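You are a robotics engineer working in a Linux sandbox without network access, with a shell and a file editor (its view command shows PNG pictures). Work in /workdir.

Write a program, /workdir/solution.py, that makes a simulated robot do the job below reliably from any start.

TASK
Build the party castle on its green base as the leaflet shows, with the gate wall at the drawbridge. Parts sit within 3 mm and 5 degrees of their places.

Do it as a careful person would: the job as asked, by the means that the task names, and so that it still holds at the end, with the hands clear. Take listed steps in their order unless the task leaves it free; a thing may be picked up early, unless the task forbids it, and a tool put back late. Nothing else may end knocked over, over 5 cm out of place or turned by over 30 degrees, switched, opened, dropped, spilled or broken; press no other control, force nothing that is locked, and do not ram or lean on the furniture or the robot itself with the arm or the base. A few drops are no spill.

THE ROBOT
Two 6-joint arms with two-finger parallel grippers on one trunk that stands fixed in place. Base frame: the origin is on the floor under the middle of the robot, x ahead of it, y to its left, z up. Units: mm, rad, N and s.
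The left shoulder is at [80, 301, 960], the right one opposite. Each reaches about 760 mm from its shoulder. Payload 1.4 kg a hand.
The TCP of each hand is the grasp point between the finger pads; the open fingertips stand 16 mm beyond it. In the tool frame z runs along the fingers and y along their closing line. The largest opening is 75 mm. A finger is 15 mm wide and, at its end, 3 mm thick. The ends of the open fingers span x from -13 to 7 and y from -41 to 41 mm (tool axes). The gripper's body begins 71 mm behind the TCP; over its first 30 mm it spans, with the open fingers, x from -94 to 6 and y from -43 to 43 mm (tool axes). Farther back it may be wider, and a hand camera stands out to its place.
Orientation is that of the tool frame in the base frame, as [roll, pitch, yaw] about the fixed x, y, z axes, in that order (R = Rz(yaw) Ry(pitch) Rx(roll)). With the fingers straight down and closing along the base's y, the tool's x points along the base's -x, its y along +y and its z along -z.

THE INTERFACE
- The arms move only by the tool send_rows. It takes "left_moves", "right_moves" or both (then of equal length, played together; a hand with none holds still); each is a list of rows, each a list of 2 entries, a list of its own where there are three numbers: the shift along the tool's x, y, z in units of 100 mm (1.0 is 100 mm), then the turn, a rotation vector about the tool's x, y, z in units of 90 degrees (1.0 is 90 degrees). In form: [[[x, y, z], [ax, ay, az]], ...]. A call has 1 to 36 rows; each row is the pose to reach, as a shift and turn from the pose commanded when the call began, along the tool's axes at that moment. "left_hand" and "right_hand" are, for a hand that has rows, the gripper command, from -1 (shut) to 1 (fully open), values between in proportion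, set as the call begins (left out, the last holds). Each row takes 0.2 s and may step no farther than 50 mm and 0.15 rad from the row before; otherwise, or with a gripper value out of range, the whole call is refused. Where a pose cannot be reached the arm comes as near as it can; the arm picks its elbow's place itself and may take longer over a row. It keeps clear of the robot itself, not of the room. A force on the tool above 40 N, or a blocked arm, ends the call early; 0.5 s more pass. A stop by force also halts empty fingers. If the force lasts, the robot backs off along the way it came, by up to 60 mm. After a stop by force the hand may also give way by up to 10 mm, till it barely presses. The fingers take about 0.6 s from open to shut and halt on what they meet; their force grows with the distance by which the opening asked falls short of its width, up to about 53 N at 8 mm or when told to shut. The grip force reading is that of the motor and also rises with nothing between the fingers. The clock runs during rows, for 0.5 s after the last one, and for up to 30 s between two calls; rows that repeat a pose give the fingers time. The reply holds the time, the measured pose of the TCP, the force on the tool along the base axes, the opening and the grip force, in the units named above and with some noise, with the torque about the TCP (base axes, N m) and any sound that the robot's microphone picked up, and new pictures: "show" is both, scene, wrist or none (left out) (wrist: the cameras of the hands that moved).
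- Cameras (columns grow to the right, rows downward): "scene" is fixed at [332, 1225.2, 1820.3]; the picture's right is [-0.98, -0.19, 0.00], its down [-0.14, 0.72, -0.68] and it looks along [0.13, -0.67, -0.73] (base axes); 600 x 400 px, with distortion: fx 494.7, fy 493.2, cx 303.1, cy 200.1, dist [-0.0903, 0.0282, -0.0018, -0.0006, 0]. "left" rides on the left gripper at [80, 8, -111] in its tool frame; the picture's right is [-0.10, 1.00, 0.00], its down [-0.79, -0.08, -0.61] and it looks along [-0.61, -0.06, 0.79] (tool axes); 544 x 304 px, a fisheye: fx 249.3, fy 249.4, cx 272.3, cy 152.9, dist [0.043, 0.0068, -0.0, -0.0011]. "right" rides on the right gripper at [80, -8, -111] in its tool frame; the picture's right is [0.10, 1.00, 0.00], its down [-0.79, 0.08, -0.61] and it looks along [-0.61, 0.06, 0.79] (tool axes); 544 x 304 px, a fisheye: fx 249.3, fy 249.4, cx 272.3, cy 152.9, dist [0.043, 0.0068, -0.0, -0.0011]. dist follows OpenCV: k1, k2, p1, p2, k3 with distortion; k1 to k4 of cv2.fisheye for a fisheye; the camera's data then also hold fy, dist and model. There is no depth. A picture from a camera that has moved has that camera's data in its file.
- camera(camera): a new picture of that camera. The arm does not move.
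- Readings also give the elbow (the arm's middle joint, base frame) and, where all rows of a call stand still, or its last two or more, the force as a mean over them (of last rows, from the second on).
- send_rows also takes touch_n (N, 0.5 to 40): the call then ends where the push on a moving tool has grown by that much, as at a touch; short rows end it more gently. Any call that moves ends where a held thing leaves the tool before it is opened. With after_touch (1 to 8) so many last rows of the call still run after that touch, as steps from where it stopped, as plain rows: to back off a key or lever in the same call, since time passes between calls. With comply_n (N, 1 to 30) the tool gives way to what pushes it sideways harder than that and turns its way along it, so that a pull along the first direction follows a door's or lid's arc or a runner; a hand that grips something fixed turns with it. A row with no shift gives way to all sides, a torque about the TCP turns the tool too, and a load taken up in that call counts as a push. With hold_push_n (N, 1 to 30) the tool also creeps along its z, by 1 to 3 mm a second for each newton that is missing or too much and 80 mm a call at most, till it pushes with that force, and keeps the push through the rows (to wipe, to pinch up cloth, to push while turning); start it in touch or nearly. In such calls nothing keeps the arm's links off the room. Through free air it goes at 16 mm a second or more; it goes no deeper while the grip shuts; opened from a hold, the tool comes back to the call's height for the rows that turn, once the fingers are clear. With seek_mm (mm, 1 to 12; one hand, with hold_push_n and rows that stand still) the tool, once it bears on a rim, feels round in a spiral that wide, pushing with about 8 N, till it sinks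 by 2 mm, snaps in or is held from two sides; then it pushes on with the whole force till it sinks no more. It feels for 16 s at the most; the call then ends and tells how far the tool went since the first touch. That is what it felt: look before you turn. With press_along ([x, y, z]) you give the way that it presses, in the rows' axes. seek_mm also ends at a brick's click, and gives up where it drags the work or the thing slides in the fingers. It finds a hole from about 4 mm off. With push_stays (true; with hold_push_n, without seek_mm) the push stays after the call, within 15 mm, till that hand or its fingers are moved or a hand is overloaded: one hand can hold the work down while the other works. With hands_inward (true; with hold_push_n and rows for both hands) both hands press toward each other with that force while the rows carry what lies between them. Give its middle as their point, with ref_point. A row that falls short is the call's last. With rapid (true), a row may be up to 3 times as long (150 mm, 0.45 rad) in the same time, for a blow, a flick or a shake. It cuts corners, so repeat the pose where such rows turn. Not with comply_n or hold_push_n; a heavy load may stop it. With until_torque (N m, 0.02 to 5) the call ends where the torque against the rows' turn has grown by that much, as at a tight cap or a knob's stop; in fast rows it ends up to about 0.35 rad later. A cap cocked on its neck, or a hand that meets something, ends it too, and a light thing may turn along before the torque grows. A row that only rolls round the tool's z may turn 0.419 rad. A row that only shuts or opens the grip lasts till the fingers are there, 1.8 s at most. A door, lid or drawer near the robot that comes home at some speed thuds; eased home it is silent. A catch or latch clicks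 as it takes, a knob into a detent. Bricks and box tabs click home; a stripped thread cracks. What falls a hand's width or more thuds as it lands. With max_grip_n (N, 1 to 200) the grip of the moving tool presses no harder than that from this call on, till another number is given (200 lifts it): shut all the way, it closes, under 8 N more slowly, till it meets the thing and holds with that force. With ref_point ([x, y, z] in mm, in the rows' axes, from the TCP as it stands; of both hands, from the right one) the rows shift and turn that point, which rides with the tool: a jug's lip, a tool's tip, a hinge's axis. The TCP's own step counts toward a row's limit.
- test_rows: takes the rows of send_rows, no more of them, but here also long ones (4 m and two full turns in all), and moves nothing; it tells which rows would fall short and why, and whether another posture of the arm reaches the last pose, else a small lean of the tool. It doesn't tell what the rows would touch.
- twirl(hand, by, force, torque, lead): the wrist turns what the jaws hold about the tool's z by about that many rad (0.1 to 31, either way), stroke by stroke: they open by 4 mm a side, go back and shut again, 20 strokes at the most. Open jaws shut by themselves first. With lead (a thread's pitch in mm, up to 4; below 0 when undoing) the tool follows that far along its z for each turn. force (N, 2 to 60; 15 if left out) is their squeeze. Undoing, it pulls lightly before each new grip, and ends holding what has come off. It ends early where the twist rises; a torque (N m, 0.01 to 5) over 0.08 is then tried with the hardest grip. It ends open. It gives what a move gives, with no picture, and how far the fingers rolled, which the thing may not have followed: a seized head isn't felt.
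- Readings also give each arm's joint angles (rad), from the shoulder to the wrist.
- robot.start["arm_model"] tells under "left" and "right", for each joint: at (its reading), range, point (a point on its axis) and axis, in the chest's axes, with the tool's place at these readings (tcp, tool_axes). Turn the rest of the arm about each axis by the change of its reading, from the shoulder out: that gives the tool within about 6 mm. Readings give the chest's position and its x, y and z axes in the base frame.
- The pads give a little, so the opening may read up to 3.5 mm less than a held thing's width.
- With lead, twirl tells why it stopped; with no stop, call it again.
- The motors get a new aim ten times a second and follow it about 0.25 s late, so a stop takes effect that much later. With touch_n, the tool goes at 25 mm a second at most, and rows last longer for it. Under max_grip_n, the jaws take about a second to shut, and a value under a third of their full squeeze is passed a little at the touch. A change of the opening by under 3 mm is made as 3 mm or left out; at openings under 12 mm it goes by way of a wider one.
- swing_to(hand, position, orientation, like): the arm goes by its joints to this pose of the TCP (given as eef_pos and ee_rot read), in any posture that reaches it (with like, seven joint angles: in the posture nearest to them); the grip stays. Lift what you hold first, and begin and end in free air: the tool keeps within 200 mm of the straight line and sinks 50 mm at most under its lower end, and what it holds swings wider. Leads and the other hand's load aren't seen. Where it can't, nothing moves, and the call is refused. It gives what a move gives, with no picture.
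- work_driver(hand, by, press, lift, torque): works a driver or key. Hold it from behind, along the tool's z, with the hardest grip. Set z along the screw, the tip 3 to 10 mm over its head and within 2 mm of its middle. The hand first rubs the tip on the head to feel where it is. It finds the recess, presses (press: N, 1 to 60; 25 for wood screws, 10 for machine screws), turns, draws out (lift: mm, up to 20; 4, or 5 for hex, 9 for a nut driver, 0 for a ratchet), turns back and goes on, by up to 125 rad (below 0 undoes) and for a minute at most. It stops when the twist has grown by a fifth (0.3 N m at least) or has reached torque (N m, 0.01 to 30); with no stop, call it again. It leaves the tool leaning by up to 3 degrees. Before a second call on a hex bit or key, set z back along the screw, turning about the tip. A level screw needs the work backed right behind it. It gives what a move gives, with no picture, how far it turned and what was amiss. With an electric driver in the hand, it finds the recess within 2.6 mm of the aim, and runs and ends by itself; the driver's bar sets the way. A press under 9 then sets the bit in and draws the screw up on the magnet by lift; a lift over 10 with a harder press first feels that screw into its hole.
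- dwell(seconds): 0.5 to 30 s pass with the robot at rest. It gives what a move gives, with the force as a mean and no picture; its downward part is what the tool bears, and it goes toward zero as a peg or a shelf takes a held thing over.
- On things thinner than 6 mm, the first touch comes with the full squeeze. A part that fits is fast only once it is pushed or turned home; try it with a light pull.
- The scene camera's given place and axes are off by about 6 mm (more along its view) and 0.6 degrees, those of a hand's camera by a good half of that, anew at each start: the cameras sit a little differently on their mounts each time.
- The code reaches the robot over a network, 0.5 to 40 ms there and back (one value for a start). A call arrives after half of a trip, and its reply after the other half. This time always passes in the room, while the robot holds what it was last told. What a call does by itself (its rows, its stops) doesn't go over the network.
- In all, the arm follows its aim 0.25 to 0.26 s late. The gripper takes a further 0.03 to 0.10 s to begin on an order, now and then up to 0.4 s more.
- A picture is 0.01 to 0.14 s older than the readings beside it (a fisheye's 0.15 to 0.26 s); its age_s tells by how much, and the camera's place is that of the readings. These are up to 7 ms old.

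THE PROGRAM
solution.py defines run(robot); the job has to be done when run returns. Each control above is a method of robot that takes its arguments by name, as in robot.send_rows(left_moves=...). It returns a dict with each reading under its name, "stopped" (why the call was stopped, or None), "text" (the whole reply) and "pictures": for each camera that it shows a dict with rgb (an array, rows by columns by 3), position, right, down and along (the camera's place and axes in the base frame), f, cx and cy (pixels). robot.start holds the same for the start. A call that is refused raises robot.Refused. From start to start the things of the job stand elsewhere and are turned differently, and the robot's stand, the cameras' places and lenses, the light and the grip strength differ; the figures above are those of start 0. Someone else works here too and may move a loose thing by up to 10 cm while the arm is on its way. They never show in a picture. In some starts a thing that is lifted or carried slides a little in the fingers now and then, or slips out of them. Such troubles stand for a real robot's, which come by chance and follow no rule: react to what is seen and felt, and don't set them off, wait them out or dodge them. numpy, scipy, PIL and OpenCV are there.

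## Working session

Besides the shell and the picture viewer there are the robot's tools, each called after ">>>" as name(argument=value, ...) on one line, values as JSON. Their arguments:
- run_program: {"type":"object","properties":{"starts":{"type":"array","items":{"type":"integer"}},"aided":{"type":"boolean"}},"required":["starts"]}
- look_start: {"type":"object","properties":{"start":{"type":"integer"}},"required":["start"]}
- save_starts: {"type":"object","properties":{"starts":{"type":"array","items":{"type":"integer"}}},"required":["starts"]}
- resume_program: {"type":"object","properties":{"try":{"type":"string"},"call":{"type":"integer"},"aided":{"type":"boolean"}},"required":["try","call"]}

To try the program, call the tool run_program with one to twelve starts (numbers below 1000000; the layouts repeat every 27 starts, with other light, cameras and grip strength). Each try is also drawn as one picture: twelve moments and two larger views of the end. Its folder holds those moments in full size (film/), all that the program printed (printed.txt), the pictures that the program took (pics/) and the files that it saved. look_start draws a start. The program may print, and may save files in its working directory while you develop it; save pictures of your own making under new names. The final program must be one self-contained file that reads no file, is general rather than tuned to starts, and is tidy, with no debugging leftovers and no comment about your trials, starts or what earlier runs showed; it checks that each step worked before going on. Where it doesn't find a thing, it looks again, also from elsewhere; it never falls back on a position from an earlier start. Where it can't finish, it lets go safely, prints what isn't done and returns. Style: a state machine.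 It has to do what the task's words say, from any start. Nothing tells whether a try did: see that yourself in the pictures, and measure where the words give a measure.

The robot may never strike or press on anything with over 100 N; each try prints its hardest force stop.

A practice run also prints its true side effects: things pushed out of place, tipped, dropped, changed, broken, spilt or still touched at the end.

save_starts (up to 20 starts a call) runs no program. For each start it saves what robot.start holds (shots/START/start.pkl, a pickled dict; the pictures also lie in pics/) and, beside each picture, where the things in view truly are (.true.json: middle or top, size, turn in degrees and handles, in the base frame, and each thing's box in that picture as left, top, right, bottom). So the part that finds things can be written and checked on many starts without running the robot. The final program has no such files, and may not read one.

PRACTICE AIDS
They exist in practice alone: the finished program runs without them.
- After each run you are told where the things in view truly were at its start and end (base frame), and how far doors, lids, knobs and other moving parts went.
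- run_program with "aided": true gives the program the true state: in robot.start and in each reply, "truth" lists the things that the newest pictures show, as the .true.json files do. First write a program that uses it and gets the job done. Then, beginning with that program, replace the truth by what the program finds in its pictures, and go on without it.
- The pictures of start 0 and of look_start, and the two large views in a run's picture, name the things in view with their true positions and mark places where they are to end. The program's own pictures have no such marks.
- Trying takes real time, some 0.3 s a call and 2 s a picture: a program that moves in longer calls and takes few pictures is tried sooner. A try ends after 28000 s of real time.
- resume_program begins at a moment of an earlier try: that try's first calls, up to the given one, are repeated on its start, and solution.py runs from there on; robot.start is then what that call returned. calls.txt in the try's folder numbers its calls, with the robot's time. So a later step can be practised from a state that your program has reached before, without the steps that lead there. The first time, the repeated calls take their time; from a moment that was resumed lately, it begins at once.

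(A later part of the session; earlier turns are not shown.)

```bash
cd /workdir && cat src/c_vision.py src/d_arm.py src/e_calibration.py
```

```text
# ---------------------------------------------------------------- pictures and fitting


def ramp(values, level, width):
    return np.clip((values - level) / width + 0.5, 0, 1)


def likeness(colours, paint):
    """How much colours look like a paint (a row of PAINT_TABLE, or one for each), from 0 to 1."""
    red, blue, least, most, stray, darkest, brightest = np.moveaxis(paint, -1, 0)
    logs = np.log(np.maximum(colours, 0) + 4)
    a, b = logs[..., 0] - logs[..., 1], logs[..., 2] - logs[..., 1]
    size = np.hypot(red, blue)
    depth, aside = (a * red + b * blue) / size, abs(a * blue - b * red) / size
    light = (colours[..., 0] + colours[..., 1] + colours[..., 2]) / 3
    soft = 0.04 + 0.2 * size
    return (ramp(depth, least * size, soft) * ramp(-depth, -most * size, soft) * ramp(-aside, -stray, 0.7 * stray)
            * ramp(light, darkest, 20) * ramp(-light, -brightest, 30))


class Body:
    """A shape, or a camera, at a pose."""

    def __init__(self, pose, shape=None):
        self.pose, self.shape = pose, shape

    def hides(self, eye, points, grow=0.0):
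        back = inverse(self.pose)
        return self.shape.hides(apply(back, eye), apply(back, points), grow)

    def distance(self, points):
        return self.shape.distance((points - self.pose[:3, 3]) @ self.pose[:3, :3])

    @property
    def centre(self):
        return apply(self.pose, self.shape.centre)

    @property
    def corners(self):
        return apply(self.pose, self.shape.corners)


def camera_pose(picture):
    left, _, right = np.linalg.svd(np.array([picture["right"], picture["down"], picture["along"]], float).T)
    return frame(picture["position"], left @ right)


class Camera(Body):
    """A hand's fisheye camera at a pose; `gripper` is the hand in the camera's own frame."""

    def __init__(self, picture, pose, gripper, screens=()):
        super().__init__(pose)
        self.size = np.array(np.shape(picture["rgb"])[1::-1])
        self.focal = np.array([picture["f"], picture["fy"]])
        self.middle = np.array([picture["cx"], picture["cy"]])
        self.lens = np.asarray(picture["dist"], float)
        self.gripper, self.screens = gripper, list(screens)

    def stretch(self, angle):
        square = angle * angle
        return 1 + square * (self.lens[0] + square * (self.lens[1] + square * (self.lens[2] + square * self.lens[3])))

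    def project(self, points):
        local = (np.asarray(points, float) - self.pose[:3, 3]) @ self.pose[:3, :3]
        radius = np.hypot(local[..., 0], local[..., 1]) + 1e-9
        angle = np.minimum(np.arctan2(radius, local[..., 2]), 1.6)
        return local[..., :2] * (angle * self.stretch(angle) / radius)[..., None] * self.focal + self.middle

    def local_rays(self, pixels):
        flat = (np.asarray(pixels, float) - self.middle) / self.focal
        radius = angle = norm(flat) + 1e-12
        for _ in range(5):
            angle = radius / self.stretch(angle)
        return np.concatenate([flat * (np.sin(angle) / radius)[..., None], np.cos(angle)[..., None]], -1)

    def rays(self, pixels):
        return self.local_rays(pixels) @ self.pose[:3, :3].T

    def on_level(self, pixels, height):
        rays = self.rays(pixels)
        return self.pose[:3, 3] + rays * ((height - self.pose[2, 3]) / np.minimum(rays[..., 2], -1e-3))[..., None]

    def contains(self, pixels, border=3):
        inside = ((pixels > border) & (pixels < self.size - 1 - border)).all(-1)
        return inside & (norm(pixels - self.middle) < 1.08 * self.focal[0])

    def unhidden(self, points, others, grow=2.0):
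        """Which points are in the picture with none of the other bodies in front."""
        seen = self.contains(self.project(points))
        eye = self.pose[:3, 3]
        short = points - unit(points - eye) * 2 * grow
        for body in itertools.chain([Body(self.pose @ self.gripper.pose, self.gripper.shape)], self.screens, others):
            if seen.any():
                seen[seen] = ~body.hides(eye, short[seen], grow)
        return seen


class View(Camera):
    """A hand camera's picture, balanced on the gripper's grey."""

    def __init__(self, picture, pose, gripper, screens=()):
        super().__init__(picture, pose, gripper, screens)
        rgb = np.asarray(picture["rgb"], np.float32)
        grey = rgb[-22:-4, 215:330].mean((0, 1)) + 4
        self.image = cv2.GaussianBlur(rgb * (grey.mean() / grey), (0, 0), 0.6)

    def open_pixels(self):
        """The pixels that the camera's own hand leaves free."""
        mask = np.zeros(self.image.shape[:2], np.uint8)
        for solid in self.gripper.shape.solids:
            outline = self.project(apply(self.pose @ self.gripper.pose, solid.skin(15)[0]))
            cv2.fillConvexPoly(mask, cv2.convexHull(np.round(outline).astype(np.int32)), 1)
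        return cv2.dilate(mask, np.ones((7, 7))) == 0

    def shows(self, points):
        pixels = self.project(points)
        columns, rows = np.moveaxis(np.clip(np.round(pixels), 0, self.size - 1).astype(int), -1, 0)
        return self.contains(pixels) & self.open_pixels[rows, columns]

    def colours(self, pixels):
        pixels = np.asarray(pixels, np.float32)
        return cv2.remap(self.image, pixels[..., 0], pixels[..., 1], cv2.INTER_CUBIC, borderMode=cv2.BORDER_REPLICATE)


class Sighting:
    """The edges of one body in one picture: where they should be, and where they are found."""

    def __init__(self, view, body, others=()):
        self.view, self.body = view, body
        eye = apply(inverse(body.pose), view.pose[:3, 3])
        edges = body.shape.visible_edges(eye)
        seen = view.unhidden(apply(body.pose, edges[0]), [other for other in others if other is not body])
        self.points, self.directions, self.outward, self.paints = (values[seen] for values in edges)
        self.found = np.zeros(len(self.points), bool)
        self.normals = np.zeros((len(self.points), 3))

    def search(self, reach):
        """Looks across each edge, up to `reach` pixels to either side, for the step in colour that belongs to it."""
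        if not len(self.points):
            return
        view, pose = self.view, self.body.pose
        pixels, ahead, outside = view.project(apply(pose, [self.points, self.points + 0.1 * self.directions,
                                                           self.points + 0.1 * self.outward]))
        tangent = unit(ahead - pixels)
        across = tangent[:, ::-1] * [1, -1]
        across *= np.sign(((outside - pixels) * across).sum(1))[:, None]
        steps = np.arange(-reach - 2.5, reach + 2.6, 0.5)
        lines = pixels[:, None] + steps[:, None] * across[:, None]
        colours = (view.colours(lines + 0.6 * tangent[:, None]) + view.colours(lines - 0.6 * tangent[:, None])) / 2
        slope = norm(colours[:, 2:] - colours[:, :-2])[:, 3:-3]
        inner, outer, steps = colours[:, :-8], colours[:, 8:], steps[4:-4]
        inside, beyond = self.paints[:, :1], self.paints[:, 1:]
        fitting = np.where(beyond == OUTLINE, 1 - 0.7 * likeness(outer, PAINT_TABLE[inside]),
                           np.where(beyond == DARKER, ramp(inner[..., 1] / (outer[..., 1] + 1), 1.1, 0.12),
                                    0.3 + 0.7 * likeness(outer, PAINT_TABLE[beyond])))
        merit = likeness(inner, PAINT_TABLE[inside]) * fitting * np.minimum(slope / 12, 1)
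        peaks = (slope[:, 1:-1] >= slope[:, 2:]) & (slope[:, 1:-1] > slope[:, :-2]) & (merit[:, 1:-1] > 0.2)
        merit = merit[:, 1:-1] * peaks * np.exp(-(steps[1:-1] / (reach + 1)) ** 2)
        rows, best = np.arange(len(merit)), merit.argmax(1) + 1
        before, peak, after = (slope[rows, best + k] for k in (-1, 0, 1))
        offset = steps[best] + 0.25 * (before - after) / np.minimum(before - 2 * peak + after, -1e-6)
        edge = pixels + across * np.clip(offset, -reach - 1, reach + 1)[:, None]
        self.found = (merit[rows, best - 1] > 0) & view.contains(edge)
        rays = view.local_rays(edge)
        normals = unit(cross(rays, view.local_rays(edge + tangent)))
        self.normals = normals * np.sign((normals * (view.local_rays(edge + across) - rays)).sum(1))[:, None]

    def misses(self):
        """The misses in pixels at the edges found, and how they change with steps of the body and of the camera."""
        points = apply(self.body.pose, self.points[self.found])
        rays = points - self.view.pose[:3, 3]
        normals = self.normals[self.found] @ self.view.pose[:3, :3].T * (self.view.focal[0] / norm(rays))[:, None]
        return ((normals * rays).sum(1), np.hstack([normals, cross(points - self.body.pose[:3, 3], normals)]),
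                -np.hstack([normals, cross(rays, normals)]))

    def agreeing(self, limit=1.0):
        return int((abs(self.misses()[0]) < limit).sum())


def spread(shift, angle):
    """The weight matrix for standard errors in mm and in degrees, each one number or three."""
    return np.diag(np.concatenate([np.broadcast_to(shift, 3), np.broadcast_to(angle, 3) * DEG]) ** -2.0)


class Belief:
    """What is known of a body's pose beforehand, by itself or relative to another body."""

    def __init__(self, body, weight, pose=None, anchor=None):
        self.body, self.weight, self.anchor = body, weight, anchor
        self.pose = body.pose if pose is None else pose

    def miss(self):
        """The miss, and how it changes with a step of each body that it ties."""
        if self.anchor is None:
            return difference(self.body.pose, self.pose), [(self.body, np.eye(6))]
        lever = -np.eye(6)
        lever[:3, 3:] = cross(np.eye(3), self.body.pose[:3, 3] - self.anchor.pose[:3, 3])
        return difference(self.body.pose, self.anchor.pose @ self.pose), [(self.body, np.eye(6)), (self.anchor, lever)]


def adjust(sightings, beliefs, scale):
    """Moves the bodies that have beliefs so that the edges found fit best; returns each one's covariance."""
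    bodies = list(dict.fromkeys(belief.body for belief in beliefs))
    slots = {body: slice(6 * i, 6 * i + 6) for i, body in enumerate(bodies)}
    for _ in range(3):
        normal, gradient = np.zeros((6 * len(bodies),) * 2), np.zeros(6 * len(bodies))
        terms = []
        for belief in beliefs:
            miss, slopes = belief.miss()
            terms.append((miss, [(body, slope, belief.weight @ slope) for body, slope in slopes]))
        for sighting in sightings:
            miss, by_body, by_view = sighting.misses()
            weight = (1 / (1 + (miss / scale) ** 2) / (1.5 * scale) ** 2)[:, None]
            terms.append((miss, [(sighting.body, by_body, weight * by_body), (sighting.view, by_view, weight * by_view)]))
        for miss, slopes in terms:
            slopes = [entry for entry in slopes if entry[0] in slots]
            for body, _, weighted in slopes:
                gradient[slots[body]] += weighted.T @ miss
                for other, slope, _ in slopes:
                    normal[slots[body], slots[other]] += weighted.T @ slope
        covariance = np.linalg.inv(normal)
        step = -covariance @ gradient
        for body, slot in slots.items():
            body.pose = nudge(body.pose, step[slot])
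    return {body: covariance[slot, slot] for body, slot in slots.items()}


def fit(views, bodies, beliefs, others=(), reaches=(8, 4, 2, 1.5)):
    """Fits bodies (and cameras) to pictures, from coarse to fine; returns the sightings and the covariances."""
    everything = list(dict.fromkeys([*bodies, *others]))
    for stage, reach in enumerate(reaches):
        if stage == 0 or reaches[stage - 1] > 3:
            sightings = [Sighting(view, body, everything) for view in views for body in bodies]
        for sighting in sightings:
            sighting.search(reach)
        covariances = adjust(sightings, beliefs, max(0.35, reach / 4))
    return sightings, covariances


# ---------------------------------------------------------------- the arms' build

SIDES = {"left": 1, "right": -1}
SHOULDER_OUT, UPPER_ARM, FOREARM, ELBOW_BEND, WRIST_DROP = 20.0, 264.0, math.hypot(245, 60), math.atan2(60, 245), 74.0
WRIST_TO_TCP = np.array([44.0, 0.0, 166.3])
LOWEST = np.array([-2.583, -1.536, 0.035, -1.536, 0.035, -2.059])
HIGHEST = np.array([3.019, 2.059, 3.054, 1.536, 3.107, 2.059])
DOWN = np.diag([-1.0, 1.0, -1.0])
FULL_OPENING = 75.0


def turns(axis, angles):
    """Rotation matrices about a base axis (0, 1 or 2), one for each angle."""
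    i, j = (axis + 1) % 3, (axis + 2) % 3
    matrices = np.zeros(np.shape(angles) + (3, 3))
    matrices[..., axis, axis] = 1
    matrices[..., i, i] = matrices[..., j, j] = np.cos(angles)
    matrices[..., j, i] = np.sin(angles)
    matrices[..., i, j] = -np.sin(angles)
    return matrices


def tool_axes(heading, tilt):
    """Fingers leaning out from straight down by `tilt`, toward `heading`."""
    return turns(2, heading) @ turns(1, -np.asarray(tilt)) @ DOWN


def hub(sign):
    return np.array([60.0, 300.0 * sign, 960.0])


def links(sign, joints):
    """The tool's pose and the places of shoulder, elbow, wrist pitch and wrist roll, for one or many postures."""
    q = np.moveaxis(np.asarray(joints, float), -1, 0)
    swing = turns(2, -sign * q[0])
    pitched = swing @ turns(1, q[1] + q[2] + q[3] - math.pi)
    shoulder = hub(sign) + SHOULDER_OUT * swing[..., 0]
    elbow = shoulder + UPPER_ARM * (swing @ turns(1, q[1]))[..., 2]
    pitch = elbow + FOREARM * (swing @ turns(1, q[1] + q[2] - ELBOW_BEND))[..., 2]
    roll = pitch - WRIST_DROP * pitched[..., 2]
    tool = np.zeros(q.shape[1:] + (4, 4))
    tool[..., :3, :3] = pitched @ turns(0, sign * (q[4] - math.pi / 2)) @ turns(2, sign * q[5]) @ DOWN
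    tool[..., :3, 3] = roll + tool[..., :3, :3] @ WRIST_TO_TCP
    tool[..., 3, 3] = 1
    return tool, np.stack([shoulder, elbow, pitch, roll], -2)


def forward(sign, joints):
    return links(sign, joints)[0]


def backward(sign, tool):
    """The joint angles for one or many tool poses; NaN where the arm is too short."""
    axes = tool[..., :3, :3]
    roll = tool[..., :3, 3] - axes @ WRIST_TO_TCP - hub(sign)
    swing = np.arctan2(roll[..., 1], roll[..., 0])
    local = turns(2, -swing) @ axes @ DOWN
    pitch = np.arctan2(local[..., 0, 2], local[..., 2, 2])
    out = np.hypot(roll[..., 0], roll[..., 1]) - SHOULDER_OUT + WRIST_DROP * np.sin(pitch)
    up = roll[..., 2] + WRIST_DROP * np.cos(pitch)
    cosine = (out * out + up * up - UPPER_ARM ** 2 - FOREARM ** 2) / (2 * UPPER_ARM * FOREARM)
    bend = np.where(abs(cosine) < 1, np.arccos(np.clip(cosine, -1, 1)), np.nan)
    shoulder = np.arctan2(out, up) - np.arctan2(FOREARM * np.sin(bend), UPPER_ARM + FOREARM * np.cos(bend))
    elbow = bend + ELBOW_BEND
    return np.stack([-sign * swing, shoulder, elbow, pitch + math.pi - shoulder - elbow,
                     sign * np.arcsin(np.clip(-local[..., 1, 2], -1, 1)) + math.pi / 2,
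                     sign * np.arctan2(local[..., 1, 0], local[..., 1, 1])], -1)


def leeway(joints):
    """How far postures are from joint limits, a straight elbow and a locked wrist, in rad; negative if out of reach."""
    lowest = LOWEST + [0, 0, ELBOW_BEND + 0.15, 0, 0.2, 0]
    highest = HIGHEST - [0, 0, 0, 0, 0.2, 0]
    return np.nan_to_num(np.minimum(joints - lowest, highest - joints).min(-1), nan=-1.0)


def weight_torques(sign, joints):
    """Roughly the torque that the arm's own weight puts on each joint, in N m."""
    tool, places = links(sign, joints)
    shoulder, elbow, pitch, roll = np.moveaxis(places, -2, 0)
    fingers, level = tool[..., :3, 2], turns(2, -sign * np.asarray(joints)[..., 0])[..., 1]
    masses = [(1.2, (shoulder + elbow) / 2), (0.8, (elbow + pitch) / 2), (0.45, (pitch + roll) / 2),
              (1.1, roll + 58 * fingers)]
    hinges = [(shoulder, level), (elbow, level), (pitch, level), (roll, sign * cross(level, unit(pitch - roll)))]
    torques = [sum(-9.81e-3 * mass * cross(axis, middle - place)[..., 2] for mass, middle in masses[i:])
               for i, (place, axis) in enumerate(hinges)]
    return np.stack([0 * torques[0], *torques, 0 * torques[0]], -1)


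def finger_solids(sign, opening):
    """One finger, from sections at its depths: (z, far edge's x, pad's recess, thickness)."""
    sections = [(16, -5.8, -0.2, 2.75), (-11.2, -29.7, 0.93, 7.5), (-30, -46.3, 1.7, 15.25), (-51, -65, 2.5, 23.9),
                (-72, -94, 2.5, 24.5)]
    rings = [[(x, sign * (opening / 2 + y), z) for x, y in ((6.15, recess), (6.15, thick), (far, recess), (far, recess + 1))]
             for z, far, recess, thick in sections]
    heel = [(x, sign * (opening / 2 + y), z) for x in (6.15, -48) for y in (2.5, 24) for z in (-54, -72)]
    return [Solid(rings[0] + rings[1], "black"), Solid(rings[1] + rings[2], "black"),
            Solid(rings[2] + rings[3]), Solid(rings[3] + rings[4] + heel)]


@functools.lru_cache(maxsize=None)
def hand_shape(opening):
    """The gripper in its tool frame, open by so many (whole) mm."""
    rails = box((-94, 6), (-43, 43), (-101, -73))
    rack = box((-10, 6), (-41, 41), (-76, -62))
    return Shape([*finger_solids(1, opening), *finger_solids(-1, opening), rails, rack], spacing=2.0)


@functools.lru_cache(maxsize=None)
def wrist_shape(sign):
    """What lies behind the gripper, in its tool frame: the motor housing, and the camera on its stick."""
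    housing = Solid(np.add(circle(32, -101, 8) + circle(32, -196, 8), (-44, 0, 0)))
    camera = box((67, 93), (8 * sign - 13, 8 * sign + 13), (-128, -100))
    return Shape([housing, camera, box((-10, 70), (8 * sign - 7, 8 * sign + 7), (-130, -103))])


@functools.lru_cache(maxsize=None)
def limb_shape(length, radius):
    return Shape([turned([(radius / 2, -radius), (radius, -radius / 3), (radius, length + radius / 3),
                          (radius / 2, length + radius)], 8)])


def limb(start, end, radius):
    """A body round the line between two joints."""
    way = unit(end - start)
    return Body(frame(start, rotation(unit(cross(Z, way)) * math.acos(way[2]))), limb_shape(round(norm(end - start)), radius))


# ---------------------------------------------------------------- calibration

TABLE = 730.0
BASE_TOP = TABLE + BASE_HEIGHT
PLAY = np.array([3.2, 0, 0, 0, 0.7, 0.6]) * 1e-3  # backlash of the joints that carry no weight
GIVE = np.array([0, 0.085, 0.06, 0.06, 0.06, 0.06])  # share of a motor's strain that its gear takes up
SAG = np.array([0, 1.15, 0, 9.0, 11.0, 0]) * 1e-3  # rad for each N m


class Calibration:
    """How an arm's true joint angles differ from its readings, and where its camera sits on the hand."""

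    # How large each error is likely to be: joint offsets, sag, the hand's seat on the arm, the arm's on the trunk.
    SPREAD = np.array([0.012, 0.01, 0.01, 0.05, 0.04, 0.04] + [4e-4, 1e-3, 3e-3, 3e-3]
                      + [1.0, 1.2, 1.2, 0.003, 0.008, 0.008] + [12, 5, 3, 0.003, 0.015, 0.002])

    def __init__(self, sign, mount):
        self.sign, self.mount = sign, mount
        self.set(np.zeros(len(self.SPREAD)))

    def set(self, values):
        self.values = values
        self.offsets, self.sag = values[:6], SAG + np.concatenate([[0], values[6:10], [0]])
        self.seat = nudge(np.eye(4), values[10:16])
        self.root = nudge(frame(hub(self.sign)), values[16:]) @ frame(-hub(self.sign))

    def forward(self, joints):
        return self.root @ forward(self.sign, joints) @ self.seat

    def backward(self, tool):
        return backward(self.sign, inverse(self.root) @ tool @ inverse(self.seat))

    def leeway(self, joints):
        """How far the motors' aims would be from their limits, in rad."""
        return leeway(joints - self.offsets) - 0.03

    def bias(self, joints):
        return self.offsets + self.sag * weight_torques(self.sign, joints)

    def true_joints(self, read, strain):
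        """`strain` is how far each motor's aim lies beyond its reading."""
        return read + self.bias(read) - PLAY * np.tanh(strain / 0.004) - GIVE * strain

    def camera(self, read, strain):
        return self.forward(self.true_joints(read, strain)) @ self.mount


Fix = collections.namedtuple("Fix", "calibration read strain from_base root_weight")


def base_fix(calibration, view, base, covariance):
    """What a picture tells of the camera's place over the base."""
    weight = np.linalg.inv(covariance + np.linalg.inv(spread(0.35, 0.08)))
    return Fix(calibration, view.read, view.strain, inverse(base.pose) @ view.pose, np.linalg.cholesky(weight).T)


def calibrate(calibrations, fixes, base):
    """Finds the arms' errors and the base's place that agree best with all the fixes; returns each fix's miss."""
    size, start = len(Calibration.SPREAD), base.pose
    groups = [[fix for fix in fixes if fix.calibration is calibration] for calibration in calibrations]

    def misses(values):
        base.pose = standing(*start[:2, 3] + 30 * values[:2], BASE_TOP, yaw_of(start) + 0.2 * values[2])
        rows = []
        for calibration, own, scaled in zip(calibrations, groups, values[3:].reshape(-1, size)):
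            calibration.set(scaled * Calibration.SPREAD)
            if own:
                cameras = calibration.camera(np.array([fix.read for fix in own]), np.array([fix.strain for fix in own]))
                rows += [fix.root_weight @ difference(camera, base.pose @ fix.from_base) for fix, camera in zip(own, cameras)]
        return np.concatenate(rows)

    values = np.concatenate([np.zeros(3)] + [calibration.values / Calibration.SPREAD for calibration in calibrations])
    for _ in range(5):
        miss = misses(values)
        slope = np.array([misses(values + step) - miss for step in 1e-3 * np.eye(len(values))]).T * 1e3
        sizes = norm(miss.reshape(-1, 6))
        weighted = slope / np.repeat(1 + (sizes / max(4, 2 * np.median(sizes))) ** 2, 6)[:, None]
        values = values - np.linalg.solve(weighted.T @ slope + np.eye(len(values)), weighted.T @ miss + values)
    return norm(misses(values).reshape(-1, 6))
```

```bash
cd /workdir && cat src/f_space.py src/g_driver.py
```

```text
# ---------------------------------------------------------------- free space

ROOMY = 22.0  # the clearance that free moves keep, in mm
CRUISE = 865.0  # long moves stay above this height if they can, clear of things that have been moved unseen
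LIMB_RADII = (40, 46, 40)
TOUCH = 3.0  # fingertips may come so much nearer to the table and the boards than to other things
TABLE_TOP = Body(frame((0, 0, TABLE - TOUCH)), Shape([box((-500, 1500), (-1500, 1500), (-100, 0))]))
TRUNK = [Body(np.eye(4), Shape([box((-200, 172), (-436, 436), (700, 864))]))] + [
    Body(frame(hub(sign)), Shape([turned([(52, -120), (52, 45)], 12)])) for sign in SIDES.values()]


def clustered(balls, size=32):
    """Splits balls (x, y, z, radius) into equally long groups of near neighbours."""
    if len(balls) <= size:
        return [balls[np.arange(size) % len(balls)]]
    order = np.argsort(balls[:, np.ptp(balls[:, :3], axis=0).argmax()], kind="stable")
    half = size * math.ceil(len(balls) / size / 2)
    return clustered(balls[order[:half]], size) + clustered(balls[order[half:]], size)


def skin_balls(solids, spacing, radius):
    points = np.vstack([solid.skin(spacing)[0] for solid in solids])
    return np.column_stack([points, np.full(len(points), radius)])


@functools.lru_cache(maxsize=None)
def hand_balls(sign, opening):
    """The hand as groups of balls: fine at the fingertips, coarser and with more to spare farther back."""
    solids = hand_shape(opening).solids
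    pieces = [(solids[i:i + 1], spacing, radius) for finger in (0, 4)
              for i, spacing, radius in ((finger, 4.5, 0), (finger + 1, 7, 2), (finger + 2, 11, 4), (finger + 3, 13, 5))]
    pieces += [(solids[8:], 15, 6), (wrist_shape(sign).solids[:1], 24, 9), (wrist_shape(sign).solids[1:], 14, 5)]
    return np.array([group for piece in pieces for group in clustered(skin_balls(*piece))])


@functools.lru_cache(maxsize=None)
def part_balls(shape):
    return np.array(clustered(skin_balls([Solid(shape.corners)], 9, 0)))


class Space:
    """Tells how far a hand, what it holds and its arm are from a set of bodies."""

    def __init__(self, arm, bodies, opening, load=None):
        """`load` is the held part as a body in the tool frame."""
        self.arm, self.bodies = arm, bodies
        self.balls = hand_balls(arm.sign, 3 * math.ceil(min(opening, FULL_OPENING) / 3))
        if load:
            held = part_balls(load.shape).copy()
            held[..., :3] = apply(load.pose, held[..., :3])
            self.balls = np.vstack([self.balls, held])
        self.centres = (self.balls[..., :3].min(1) + self.balls[..., :3].max(1)) / 2
        self.radii = (norm(self.balls[..., :3] - self.centres[:, None]) + self.balls[..., 3]).max(1)

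    def hand_clearance(self, tools, bodies, most):
        """The least distance of the hand from some bodies for each of some tool poses, up to `most`."""
        least = np.full(len(tools), most, float)
        centres = self.centres @ tools[:, :3, :3].transpose(0, 2, 1) + tools[:, None, :3, 3]
        low, high = centres.min(1) - self.radii.max() - most, centres.max(1) + self.radii.max() + most
        for body in bodies:
            corners = body.corners
            near = np.flatnonzero((low < corners.max(0)).all(1) & (high > corners.min(0)).all(1) & (least > -10))
            if not len(near):
                continue
            rough = body.distance(centres[near].reshape(-1, 3)).reshape(len(near), -1) - self.radii
            poses, groups = np.nonzero(rough < least[near, None])
            if len(poses):
                poses, balls = near[poses], self.balls[groups]
                points = balls[..., :3] @ tools[poses, :3, :3].transpose(0, 2, 1) + tools[poses, None, :3, 3]
                np.minimum.at(least, poses, (body.distance(points.reshape(-1, 3)).reshape(len(poses), -1) - balls[..., 3]).min(1))
        return least

    def clearance(self, postures, most=ROOMY):
        """The same for postures, with the forearm too; the hand keeps off the robot's own body as the readings have it."""
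        postures = np.asarray(postures)
        calibration = self.arm.calibration
        tools, places = links(self.arm.sign, postures - calibration.offsets)
        least = np.minimum(self.hand_clearance(calibration.forward(postures), self.bodies, most), self.hand_clearance(tools, TRUNK, most))
        shoulder, elbow, pitch, roll = np.moveaxis(places, 1, 0)
        beads = np.stack([elbow + (pitch - elbow) * share for share in np.linspace(0, 1, 8)] + [(pitch + roll) / 2], 1)
        low, high = beads.min((0, 1)) - LIMB_RADII[1] - most, beads.max((0, 1)) + LIMB_RADII[1] + most
        for body in self.bodies:
            corners = body.corners
            if (low < corners.max(0)).all() and (high > corners.min(0)).all():
                distances = body.distance(beads.reshape(-1, 3)).reshape(len(beads), -1)
                least = np.minimum(least, distances.min(1) - LIMB_RADII[1])
        centres = self.centres @ tools[:, :3, :3].transpose(0, 2, 1) + (tools[:, :3, 3] - shoulder)[:, None]
        upper = (elbow - shoulder)[:, None]
        shares = np.clip((centres * upper).sum(2) / UPPER_ARM ** 2, 0, 1)
        return np.minimum(least, (norm(centres - shares[..., None] * upper) - self.radii).min(1) - LIMB_RADII[0] - 5)


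def travel(sign, postures):
    """How far the hand has gone at each posture of a path, in mm, with turns counted by the hand's far end."""
    tools = forward(sign, postures)
    cosines = ((tools[1:, :3, :3] * tools[:-1, :3, :3]).sum((1, 2)) - 1) / 2
    steps = np.maximum(norm(np.diff(tools[:, :3, 3], axis=0)), 330 * np.arccos(np.clip(cosines, -1, 1)))
    return np.concatenate([[0], np.cumsum(steps + 1e-9)])


def filled(sign, postures, spacing):
    """A path through the postures in even steps of the joints."""
    path = [postures[0]]
    for start, end in itertools.pairwise(postures):
        count = math.ceil(travel(sign, np.linspace(start, end, 5))[-1] / spacing)
        path += list(np.linspace(start, end, count + 1)[1:])


def stride(postures, start):
    """A rough measure of the way from `start` to each posture, in mm."""
    return norm((postures - start) * [450, 450, 350, 280, 250, 250])


def route(space, start, goal):
    """A path between two postures and its clearances, or None; it may begin and end close to things."""
    sign, calibration, chance = space.arm.sign, space.arm.calibration, np.random.default_rng(0)
    first, last = space.clearance([start, goal])

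    def raised(posture, height):
        return np.maximum(posture - np.array([0, 1.0, 0.25, -0.6, 0, 0]) * height / 450, LOWEST + 0.02)

    def drawn_in(posture):
        return np.concatenate([posture[:1], space.arm.parked[1:4], posture[4:]])

    ends = calibration.forward(np.array([start, goal]))
    lowest = (space.centres @ ends[:, 2, :3].T + ends[:, 2, 3] - space.radii[:, None]).min(0)
    wanted = np.maximum(CRUISE - lowest, 0) * (norm(ends[0, :2, 3] - ends[1, :2, 3]) > 120)
    heights = sorted(itertools.product((0, 45, 100, 170), repeat=2), key=lambda pair: abs(pair - 1.15 * wanted).sum())
    detours = [[raised(start, up), raised(goal, down)] for up, down in heights]
    detours += [[raised(start, up), drawn_in(start), drawn_in(goal), raised(goal, up)] for up in (60, 150)]
    detours += [[via + chance.normal(0, 0.05 + k / 600, 6) for via in detours[chance.integers(1, len(detours))]]
                for k in range(250)]
    for vias in detours:
        if calibration.leeway(np.array(vias)).min() < min(0, *calibration.leeway(np.array([start, goal]))):
            continue
        path = filled(sign, [start, *vias, goal], 14)
        gone = travel(sign, path)
        needed = np.minimum(ROOMY, np.minimum(first + 0.12 * gone, last + 0.12 * (gone[-1] - gone))) - 1.5
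        if (space.clearance(path[2::5]) >= needed[2::5]).all() if len(path) > 2 else True:
            clearances = space.clearance(path, 2 * ROOMY)
            if (clearances >= needed).all():
                return path, clearances
    return None


def lookouts(arm, target, nearest, farthest, chance, count=4000):
    """Random postures that have a point in clear view above the fingers, and the camera's place in each."""
    mount = arm.calibration.mount
    bearing = math.atan2(*(target - hub(arm.sign))[1::-1])
    axes = tool_axes(bearing + chance.uniform(-2, 2, count), chance.uniform(-45, 65, count) * DEG)
    axes = axes @ turns(0, chance.uniform(-0.5, 0.5, count))
    spots = unit(np.column_stack([chance.uniform(-0.55, 0.55, count), chance.uniform(-0.45, -0.1, count), np.ones(count)]))
    eyes = target - (axes @ mount[:3, :3] @ spots[..., None])[..., 0] * chance.uniform(nearest, farthest, (count, 1))
    tools = np.tile(np.eye(4), (count, 1, 1))
    tools[:, :3, :3], tools[:, :3, 3] = axes, eyes - axes @ mount[:3, 3]
    postures = arm.calibration.backward(tools)
    kept = (arm.calibration.leeway(postures) > 0.08) & (eyes[:, 2] > target[2])
    return postures[kept], eyes[kept]


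# ---------------------------------------------------------------- driving an arm

DRAG = np.array([7.5, 21.0, 15.0, 13.0, 11.5, 11.5]) * 1e-3  # how far a moving joint trails its aim
DROOP = np.array([0.0, 3.0, 4.0, 0.0, 0.0, 0.0]) * 1e-3  # how far it hangs beyond its aim in the mean
SWING = np.array([9.5, 0.0, 17.0, -17.0, 17.0, 15.0]) * 1e-3  # the size of the swings that shake a joint loose
SCATTER = np.array([1.8, 0.0, 3.5, 2.0, 1.3, 1.4]) * 1e-3  # how far from its aim a shaken joint comes to rest
SHOULDER, WIND = np.eye(6)[1], 0.026  # the joint that lowers the hand, and the lead with which it just moves
ROW_LIMIT, ROW_SHIFT, ROW_TURN = 36, 48.0, 0.14


class Trouble(Exception):
    """A step did not work, and things may no longer be where they were."""


class Arm:
    """One arm with its gripper and camera. Postures are true joint angles unless they are named `read` or `aim`."""

    def __init__(self, robot, side):
        self.robot, self.side, self.sign = robot, side, SIDES[side]
        self.note(robot.start)
        self.aim = self.read
        self.picture = robot.start["pictures"][side]
        self.given_mount = inverse(forward(self.sign, self.read)) @ camera_pose(self.picture)
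        self.calibration = Calibration(self.sign, self.given_mount)
        self.parked = backward(self.sign, frame((250, 390 * self.sign, 1020), tool_axes(0.4 * self.sign, 0.1)))
        self.other = None  # the other arm
        self.load = None  # the part in the fingers
        self.hold = None  # its pose in the tool frame
        self.release = None  # the opening at which to let it go

    def note(self, reply):
        axes = Rotation.from_euler("xyz", reply[self.side + "_ee_rot"]).as_matrix()
        self.read = backward(self.sign, frame(reply[self.side + "_eef_pos"], axes))
        self.opening = min(max(reply[self.side + "_grip_width"], 0.0), FULL_OPENING)
        self.force = np.array(reply[self.side + "_contact_force"])

    @property
    def strain(self):
        return np.clip(self.aim - self.read, -2.5 * DRAG, 2.5 * DRAG)

    @property
    def joints(self):
        return self.calibration.true_joints(self.read, self.strain)

    @property
    def tool(self):
        return self.calibration.forward(self.joints)

    def bodies(self, joints=None, opening=None):
        """The arm as it stands, or as it would in another posture, for what it obstructs and hides."""
        joints = self.joints if joints is None else joints
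        tool = self.calibration.forward(joints)
        places = apply(self.calibration.root, links(self.sign, joints)[1])
        return [Body(tool, hand_shape(round(self.opening if opening is None else opening))), Body(tool, wrist_shape(self.sign)),
                *(limb(start, end, radius) for start, end, radius in zip(places, places[1:], LIMB_RADII))]

    def synchronise(self):
        """Makes the pose that the robot is commanded to known, by commanding the one it stands at."""
        tool = forward(self.sign, self.read)
        self.aim = self.read
        self.note(self.robot.swing_to(hand=self.side, position=tool[:3, 3].tolist(),
                                      orientation=Rotation.from_matrix(tool[:3, :3]).as_euler("xyz").tolist()))

    def send(self, aims, opening=None, **options):
        """Plays motor aims as rows, filling in more where a step is too long."""
        rows, last = [], self.aim
        for aim in aims:
            step = difference(forward(self.sign, aim), forward(self.sign, last))
            count = math.ceil(max(1.0, 1.04 * norm(step[:3]) / ROW_SHIFT, 1.04 * norm(step[3:]) / ROW_TURN))
            rows += [last + (aim - last) * (k + 1) / count for k in range(count)]
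            last = aim
        if opening is not None:
            options[self.side + "_hand"] = float(np.clip(2 * opening / FULL_OPENING - 1, -1, 1))
        for first in range(0, len(rows), ROW_LIMIT):
            batch = np.array(rows[first:first + ROW_LIMIT])
            steps = inverse(forward(self.sign, self.aim)) @ forward(self.sign, batch)
            moves = [[(step[:3, 3] / 100).tolist(), (rotvec(step[:3, :3]) / (math.pi / 2)).tolist()] for step in steps]
            reply = self.robot.send_rows(**{self.side + "_moves": moves}, **options)
            self.note(reply)
            self.aim = self.read if reply["stopped"] else batch[-1]
            if self.load:
                self.load.pose = self.tool @ self.hold
            if reply["stopped"]:
                raise Trouble(reply["stopped"])
            if "out of reach" in reply["text"]:
                self.synchronise()
                raise Trouble(next(line for line in reply["text"].splitlines() if "out of reach" in line))

    def aim_for(self, joints, way=0.0):
        """The motor aims that bring the joints to these angles when they come moving in this way (-1 to 1 each)."""
        return joints - self.calibration.bias(joints) - DROOP + DRAG * way

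    def follow(self, path, pace, **options):
        """Goes along a path at `pace` mm a row (one value, or one for each posture), leading each joint by its drag."""
        gone = travel(self.sign, path)
        pace = np.minimum(pace, 12 + 0.9 * np.minimum(gone, gone[-1] - gone))
        times = np.concatenate([[0], np.cumsum(np.diff(gone) * 2 / (pace[1:] + pace[:-1]))])
        moments = np.linspace(0, times[-1], math.ceil(times[-1]) + 1)
        rows = np.stack([np.interp(moments, times, angles) for angles in path.T], -1)
        ways = np.clip(np.diff(rows, axis=0) / 6e-4, -1, 1)
        aims = list(self.aim_for(rows[1:], ways))
        self.send(aims + aims[-1:] * 2 + [self.aim_for(rows[-1], 0.6 * ways[-1])], **options)

    def line(self, tool, pace, **options):
        """Takes the tool straight to a pose."""
        start = self.tool
        step = difference(tool, start)
        path = self.calibration.backward(np.array([nudge(start, step * share) for share in np.linspace(0, 1, 9)]))
        if self.calibration.leeway(path).min() < -0.1:
            raise Trouble("a straight move is out of reach")
        self.follow(path, pace, **options)

    def trim(self, tool):
        """Edges the joints that are off toward a pose nearby."""
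        goal = self.calibration.backward(tool)
        for _ in range(6):
            miss = np.nan_to_num(goal - self.joints)
            off, way = abs(miss) > [0.0022, 0.002, 0.0025, 0.004, 0.005, 0.01], np.sign(miss)
            if not off.any():
                break
            lead = np.maximum(way * (self.aim + DROOP - self.read), 0.6 * DRAG) + np.maximum(0.8 * abs(miss), 0.003)
            self.send([np.where(off, self.read - DROOP + way * lead, self.aim)] * 2)

    def shake_to(self, joints):
        """Comes to a posture from above, with the other joints swinging ever less about it, so that they end unstrained."""
        centre = self.aim_for(joints)
        leads = [-0.03 - WIND] * 3 + list(np.linspace(WIND - 0.03, WIND, 7))
        self.send([centre + SWING * size * (-1) ** (k + 1) + SHOULDER * lead
                   for k, (size, lead) in enumerate(zip(np.linspace(2.4, 0.5, 10), leads))]
                  + [centre + SHOULDER * WIND, centre + SHOULDER * WIND / 2])

    def shake(self, centre, chosen):
        """Shakes only the chosen joints to new aims; friction holds the others."""
        centre = np.where(chosen, centre, self.aim)
        self.send([centre + SWING * chosen * size * (-1) ** (k + 1) for k, size in enumerate(np.linspace(1.9, 0.6, 16))]
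                  + [centre] * 2)

    def dip(self, angle):
        """Lowers the hand by the shoulder alone, and presses a little if it doesn't get there."""
        goal, start = self.read[1] + angle, self.aim + SHOULDER * (self.read - DROOP - self.aim)
        self.send([start + SHOULDER * (WIND + angle * share) for share in (0.25, 0.5, 0.75, 1, 1)])
        for _ in range(3):
            if goal - self.read[1] > 0.0025:
                self.send([self.aim + SHOULDER * min(goal - self.read[1], 0.008)] * 2)

    def slopes(self):
        """How the held part's pose changes with each joint's angle."""
        poses = self.calibration.forward(self.joints + 1e-4 * np.vstack([np.zeros(6), np.eye(6)])) @ self.hold
        return np.array([difference(pose, poses[0]) for pose in poses[1:]]).T * 1e4

    def dipped(self, height):
        """The angle of the dip that brings the held part to a height, and the part's pose then."""
        angle, rate, back = 0.0, self.slopes()[2, 1], inverse(self.tool) @ self.load.pose
        for _ in range(4):
            pose = self.calibration.forward(self.joints + SHOULDER * angle) @ back
            angle += (height - pose[2, 3]) / rate
        return angle, pose

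    def grip(self, opening, rows=4, **options):
        self.send([self.aim] * rows, opening, **options)

    def gripper(self):
        """The hand as its own camera has it."""
        return Body(inverse(self.calibration.mount), hand_shape(round(self.opening)))

    def camera(self, joints):
        return Camera(self.picture, self.calibration.forward(joints) @ self.calibration.mount, self.gripper(), TRUNK)

    def look(self):
        self.picture = self.robot.camera(camera=self.side)["pictures"][self.side]
        view = View(self.picture, self.calibration.camera(self.read, self.strain), self.gripper(), TRUNK + self.other.bodies())
        view.arm, view.read, view.strain = self, self.read, self.strain
        return view


def finest_step(slopes, miss, play):
    """Which of the light joints to shake, and by how much, so that the least is left of a miss when the shoulder has dipped.
    Each joint that is shaken adds its scatter. None if they can't make up for the miss."""
    plans = []
    for swing, pitch, roll, twist in list(itertools.product((False, True), repeat=4))[1:]:
        chosen = np.array([swing, False, False, pitch, roll, twist])
        used = slopes * (chosen + SHOULDER)
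        step = np.linalg.solve(used.T @ used + 4 * np.eye(6), -used.T @ miss)
        left = used @ step + miss
        plans.append((left @ left + ((used * SCATTER) ** 2).sum(), abs(left).max(), chosen, step * chosen))
    usable = [plan for plan in plans if plan[1] < 0.75 * play and abs(plan[3]).max() < 0.04]
    return min(usable, key=lambda plan: plan[0])[2:] if usable else (None, None)
```

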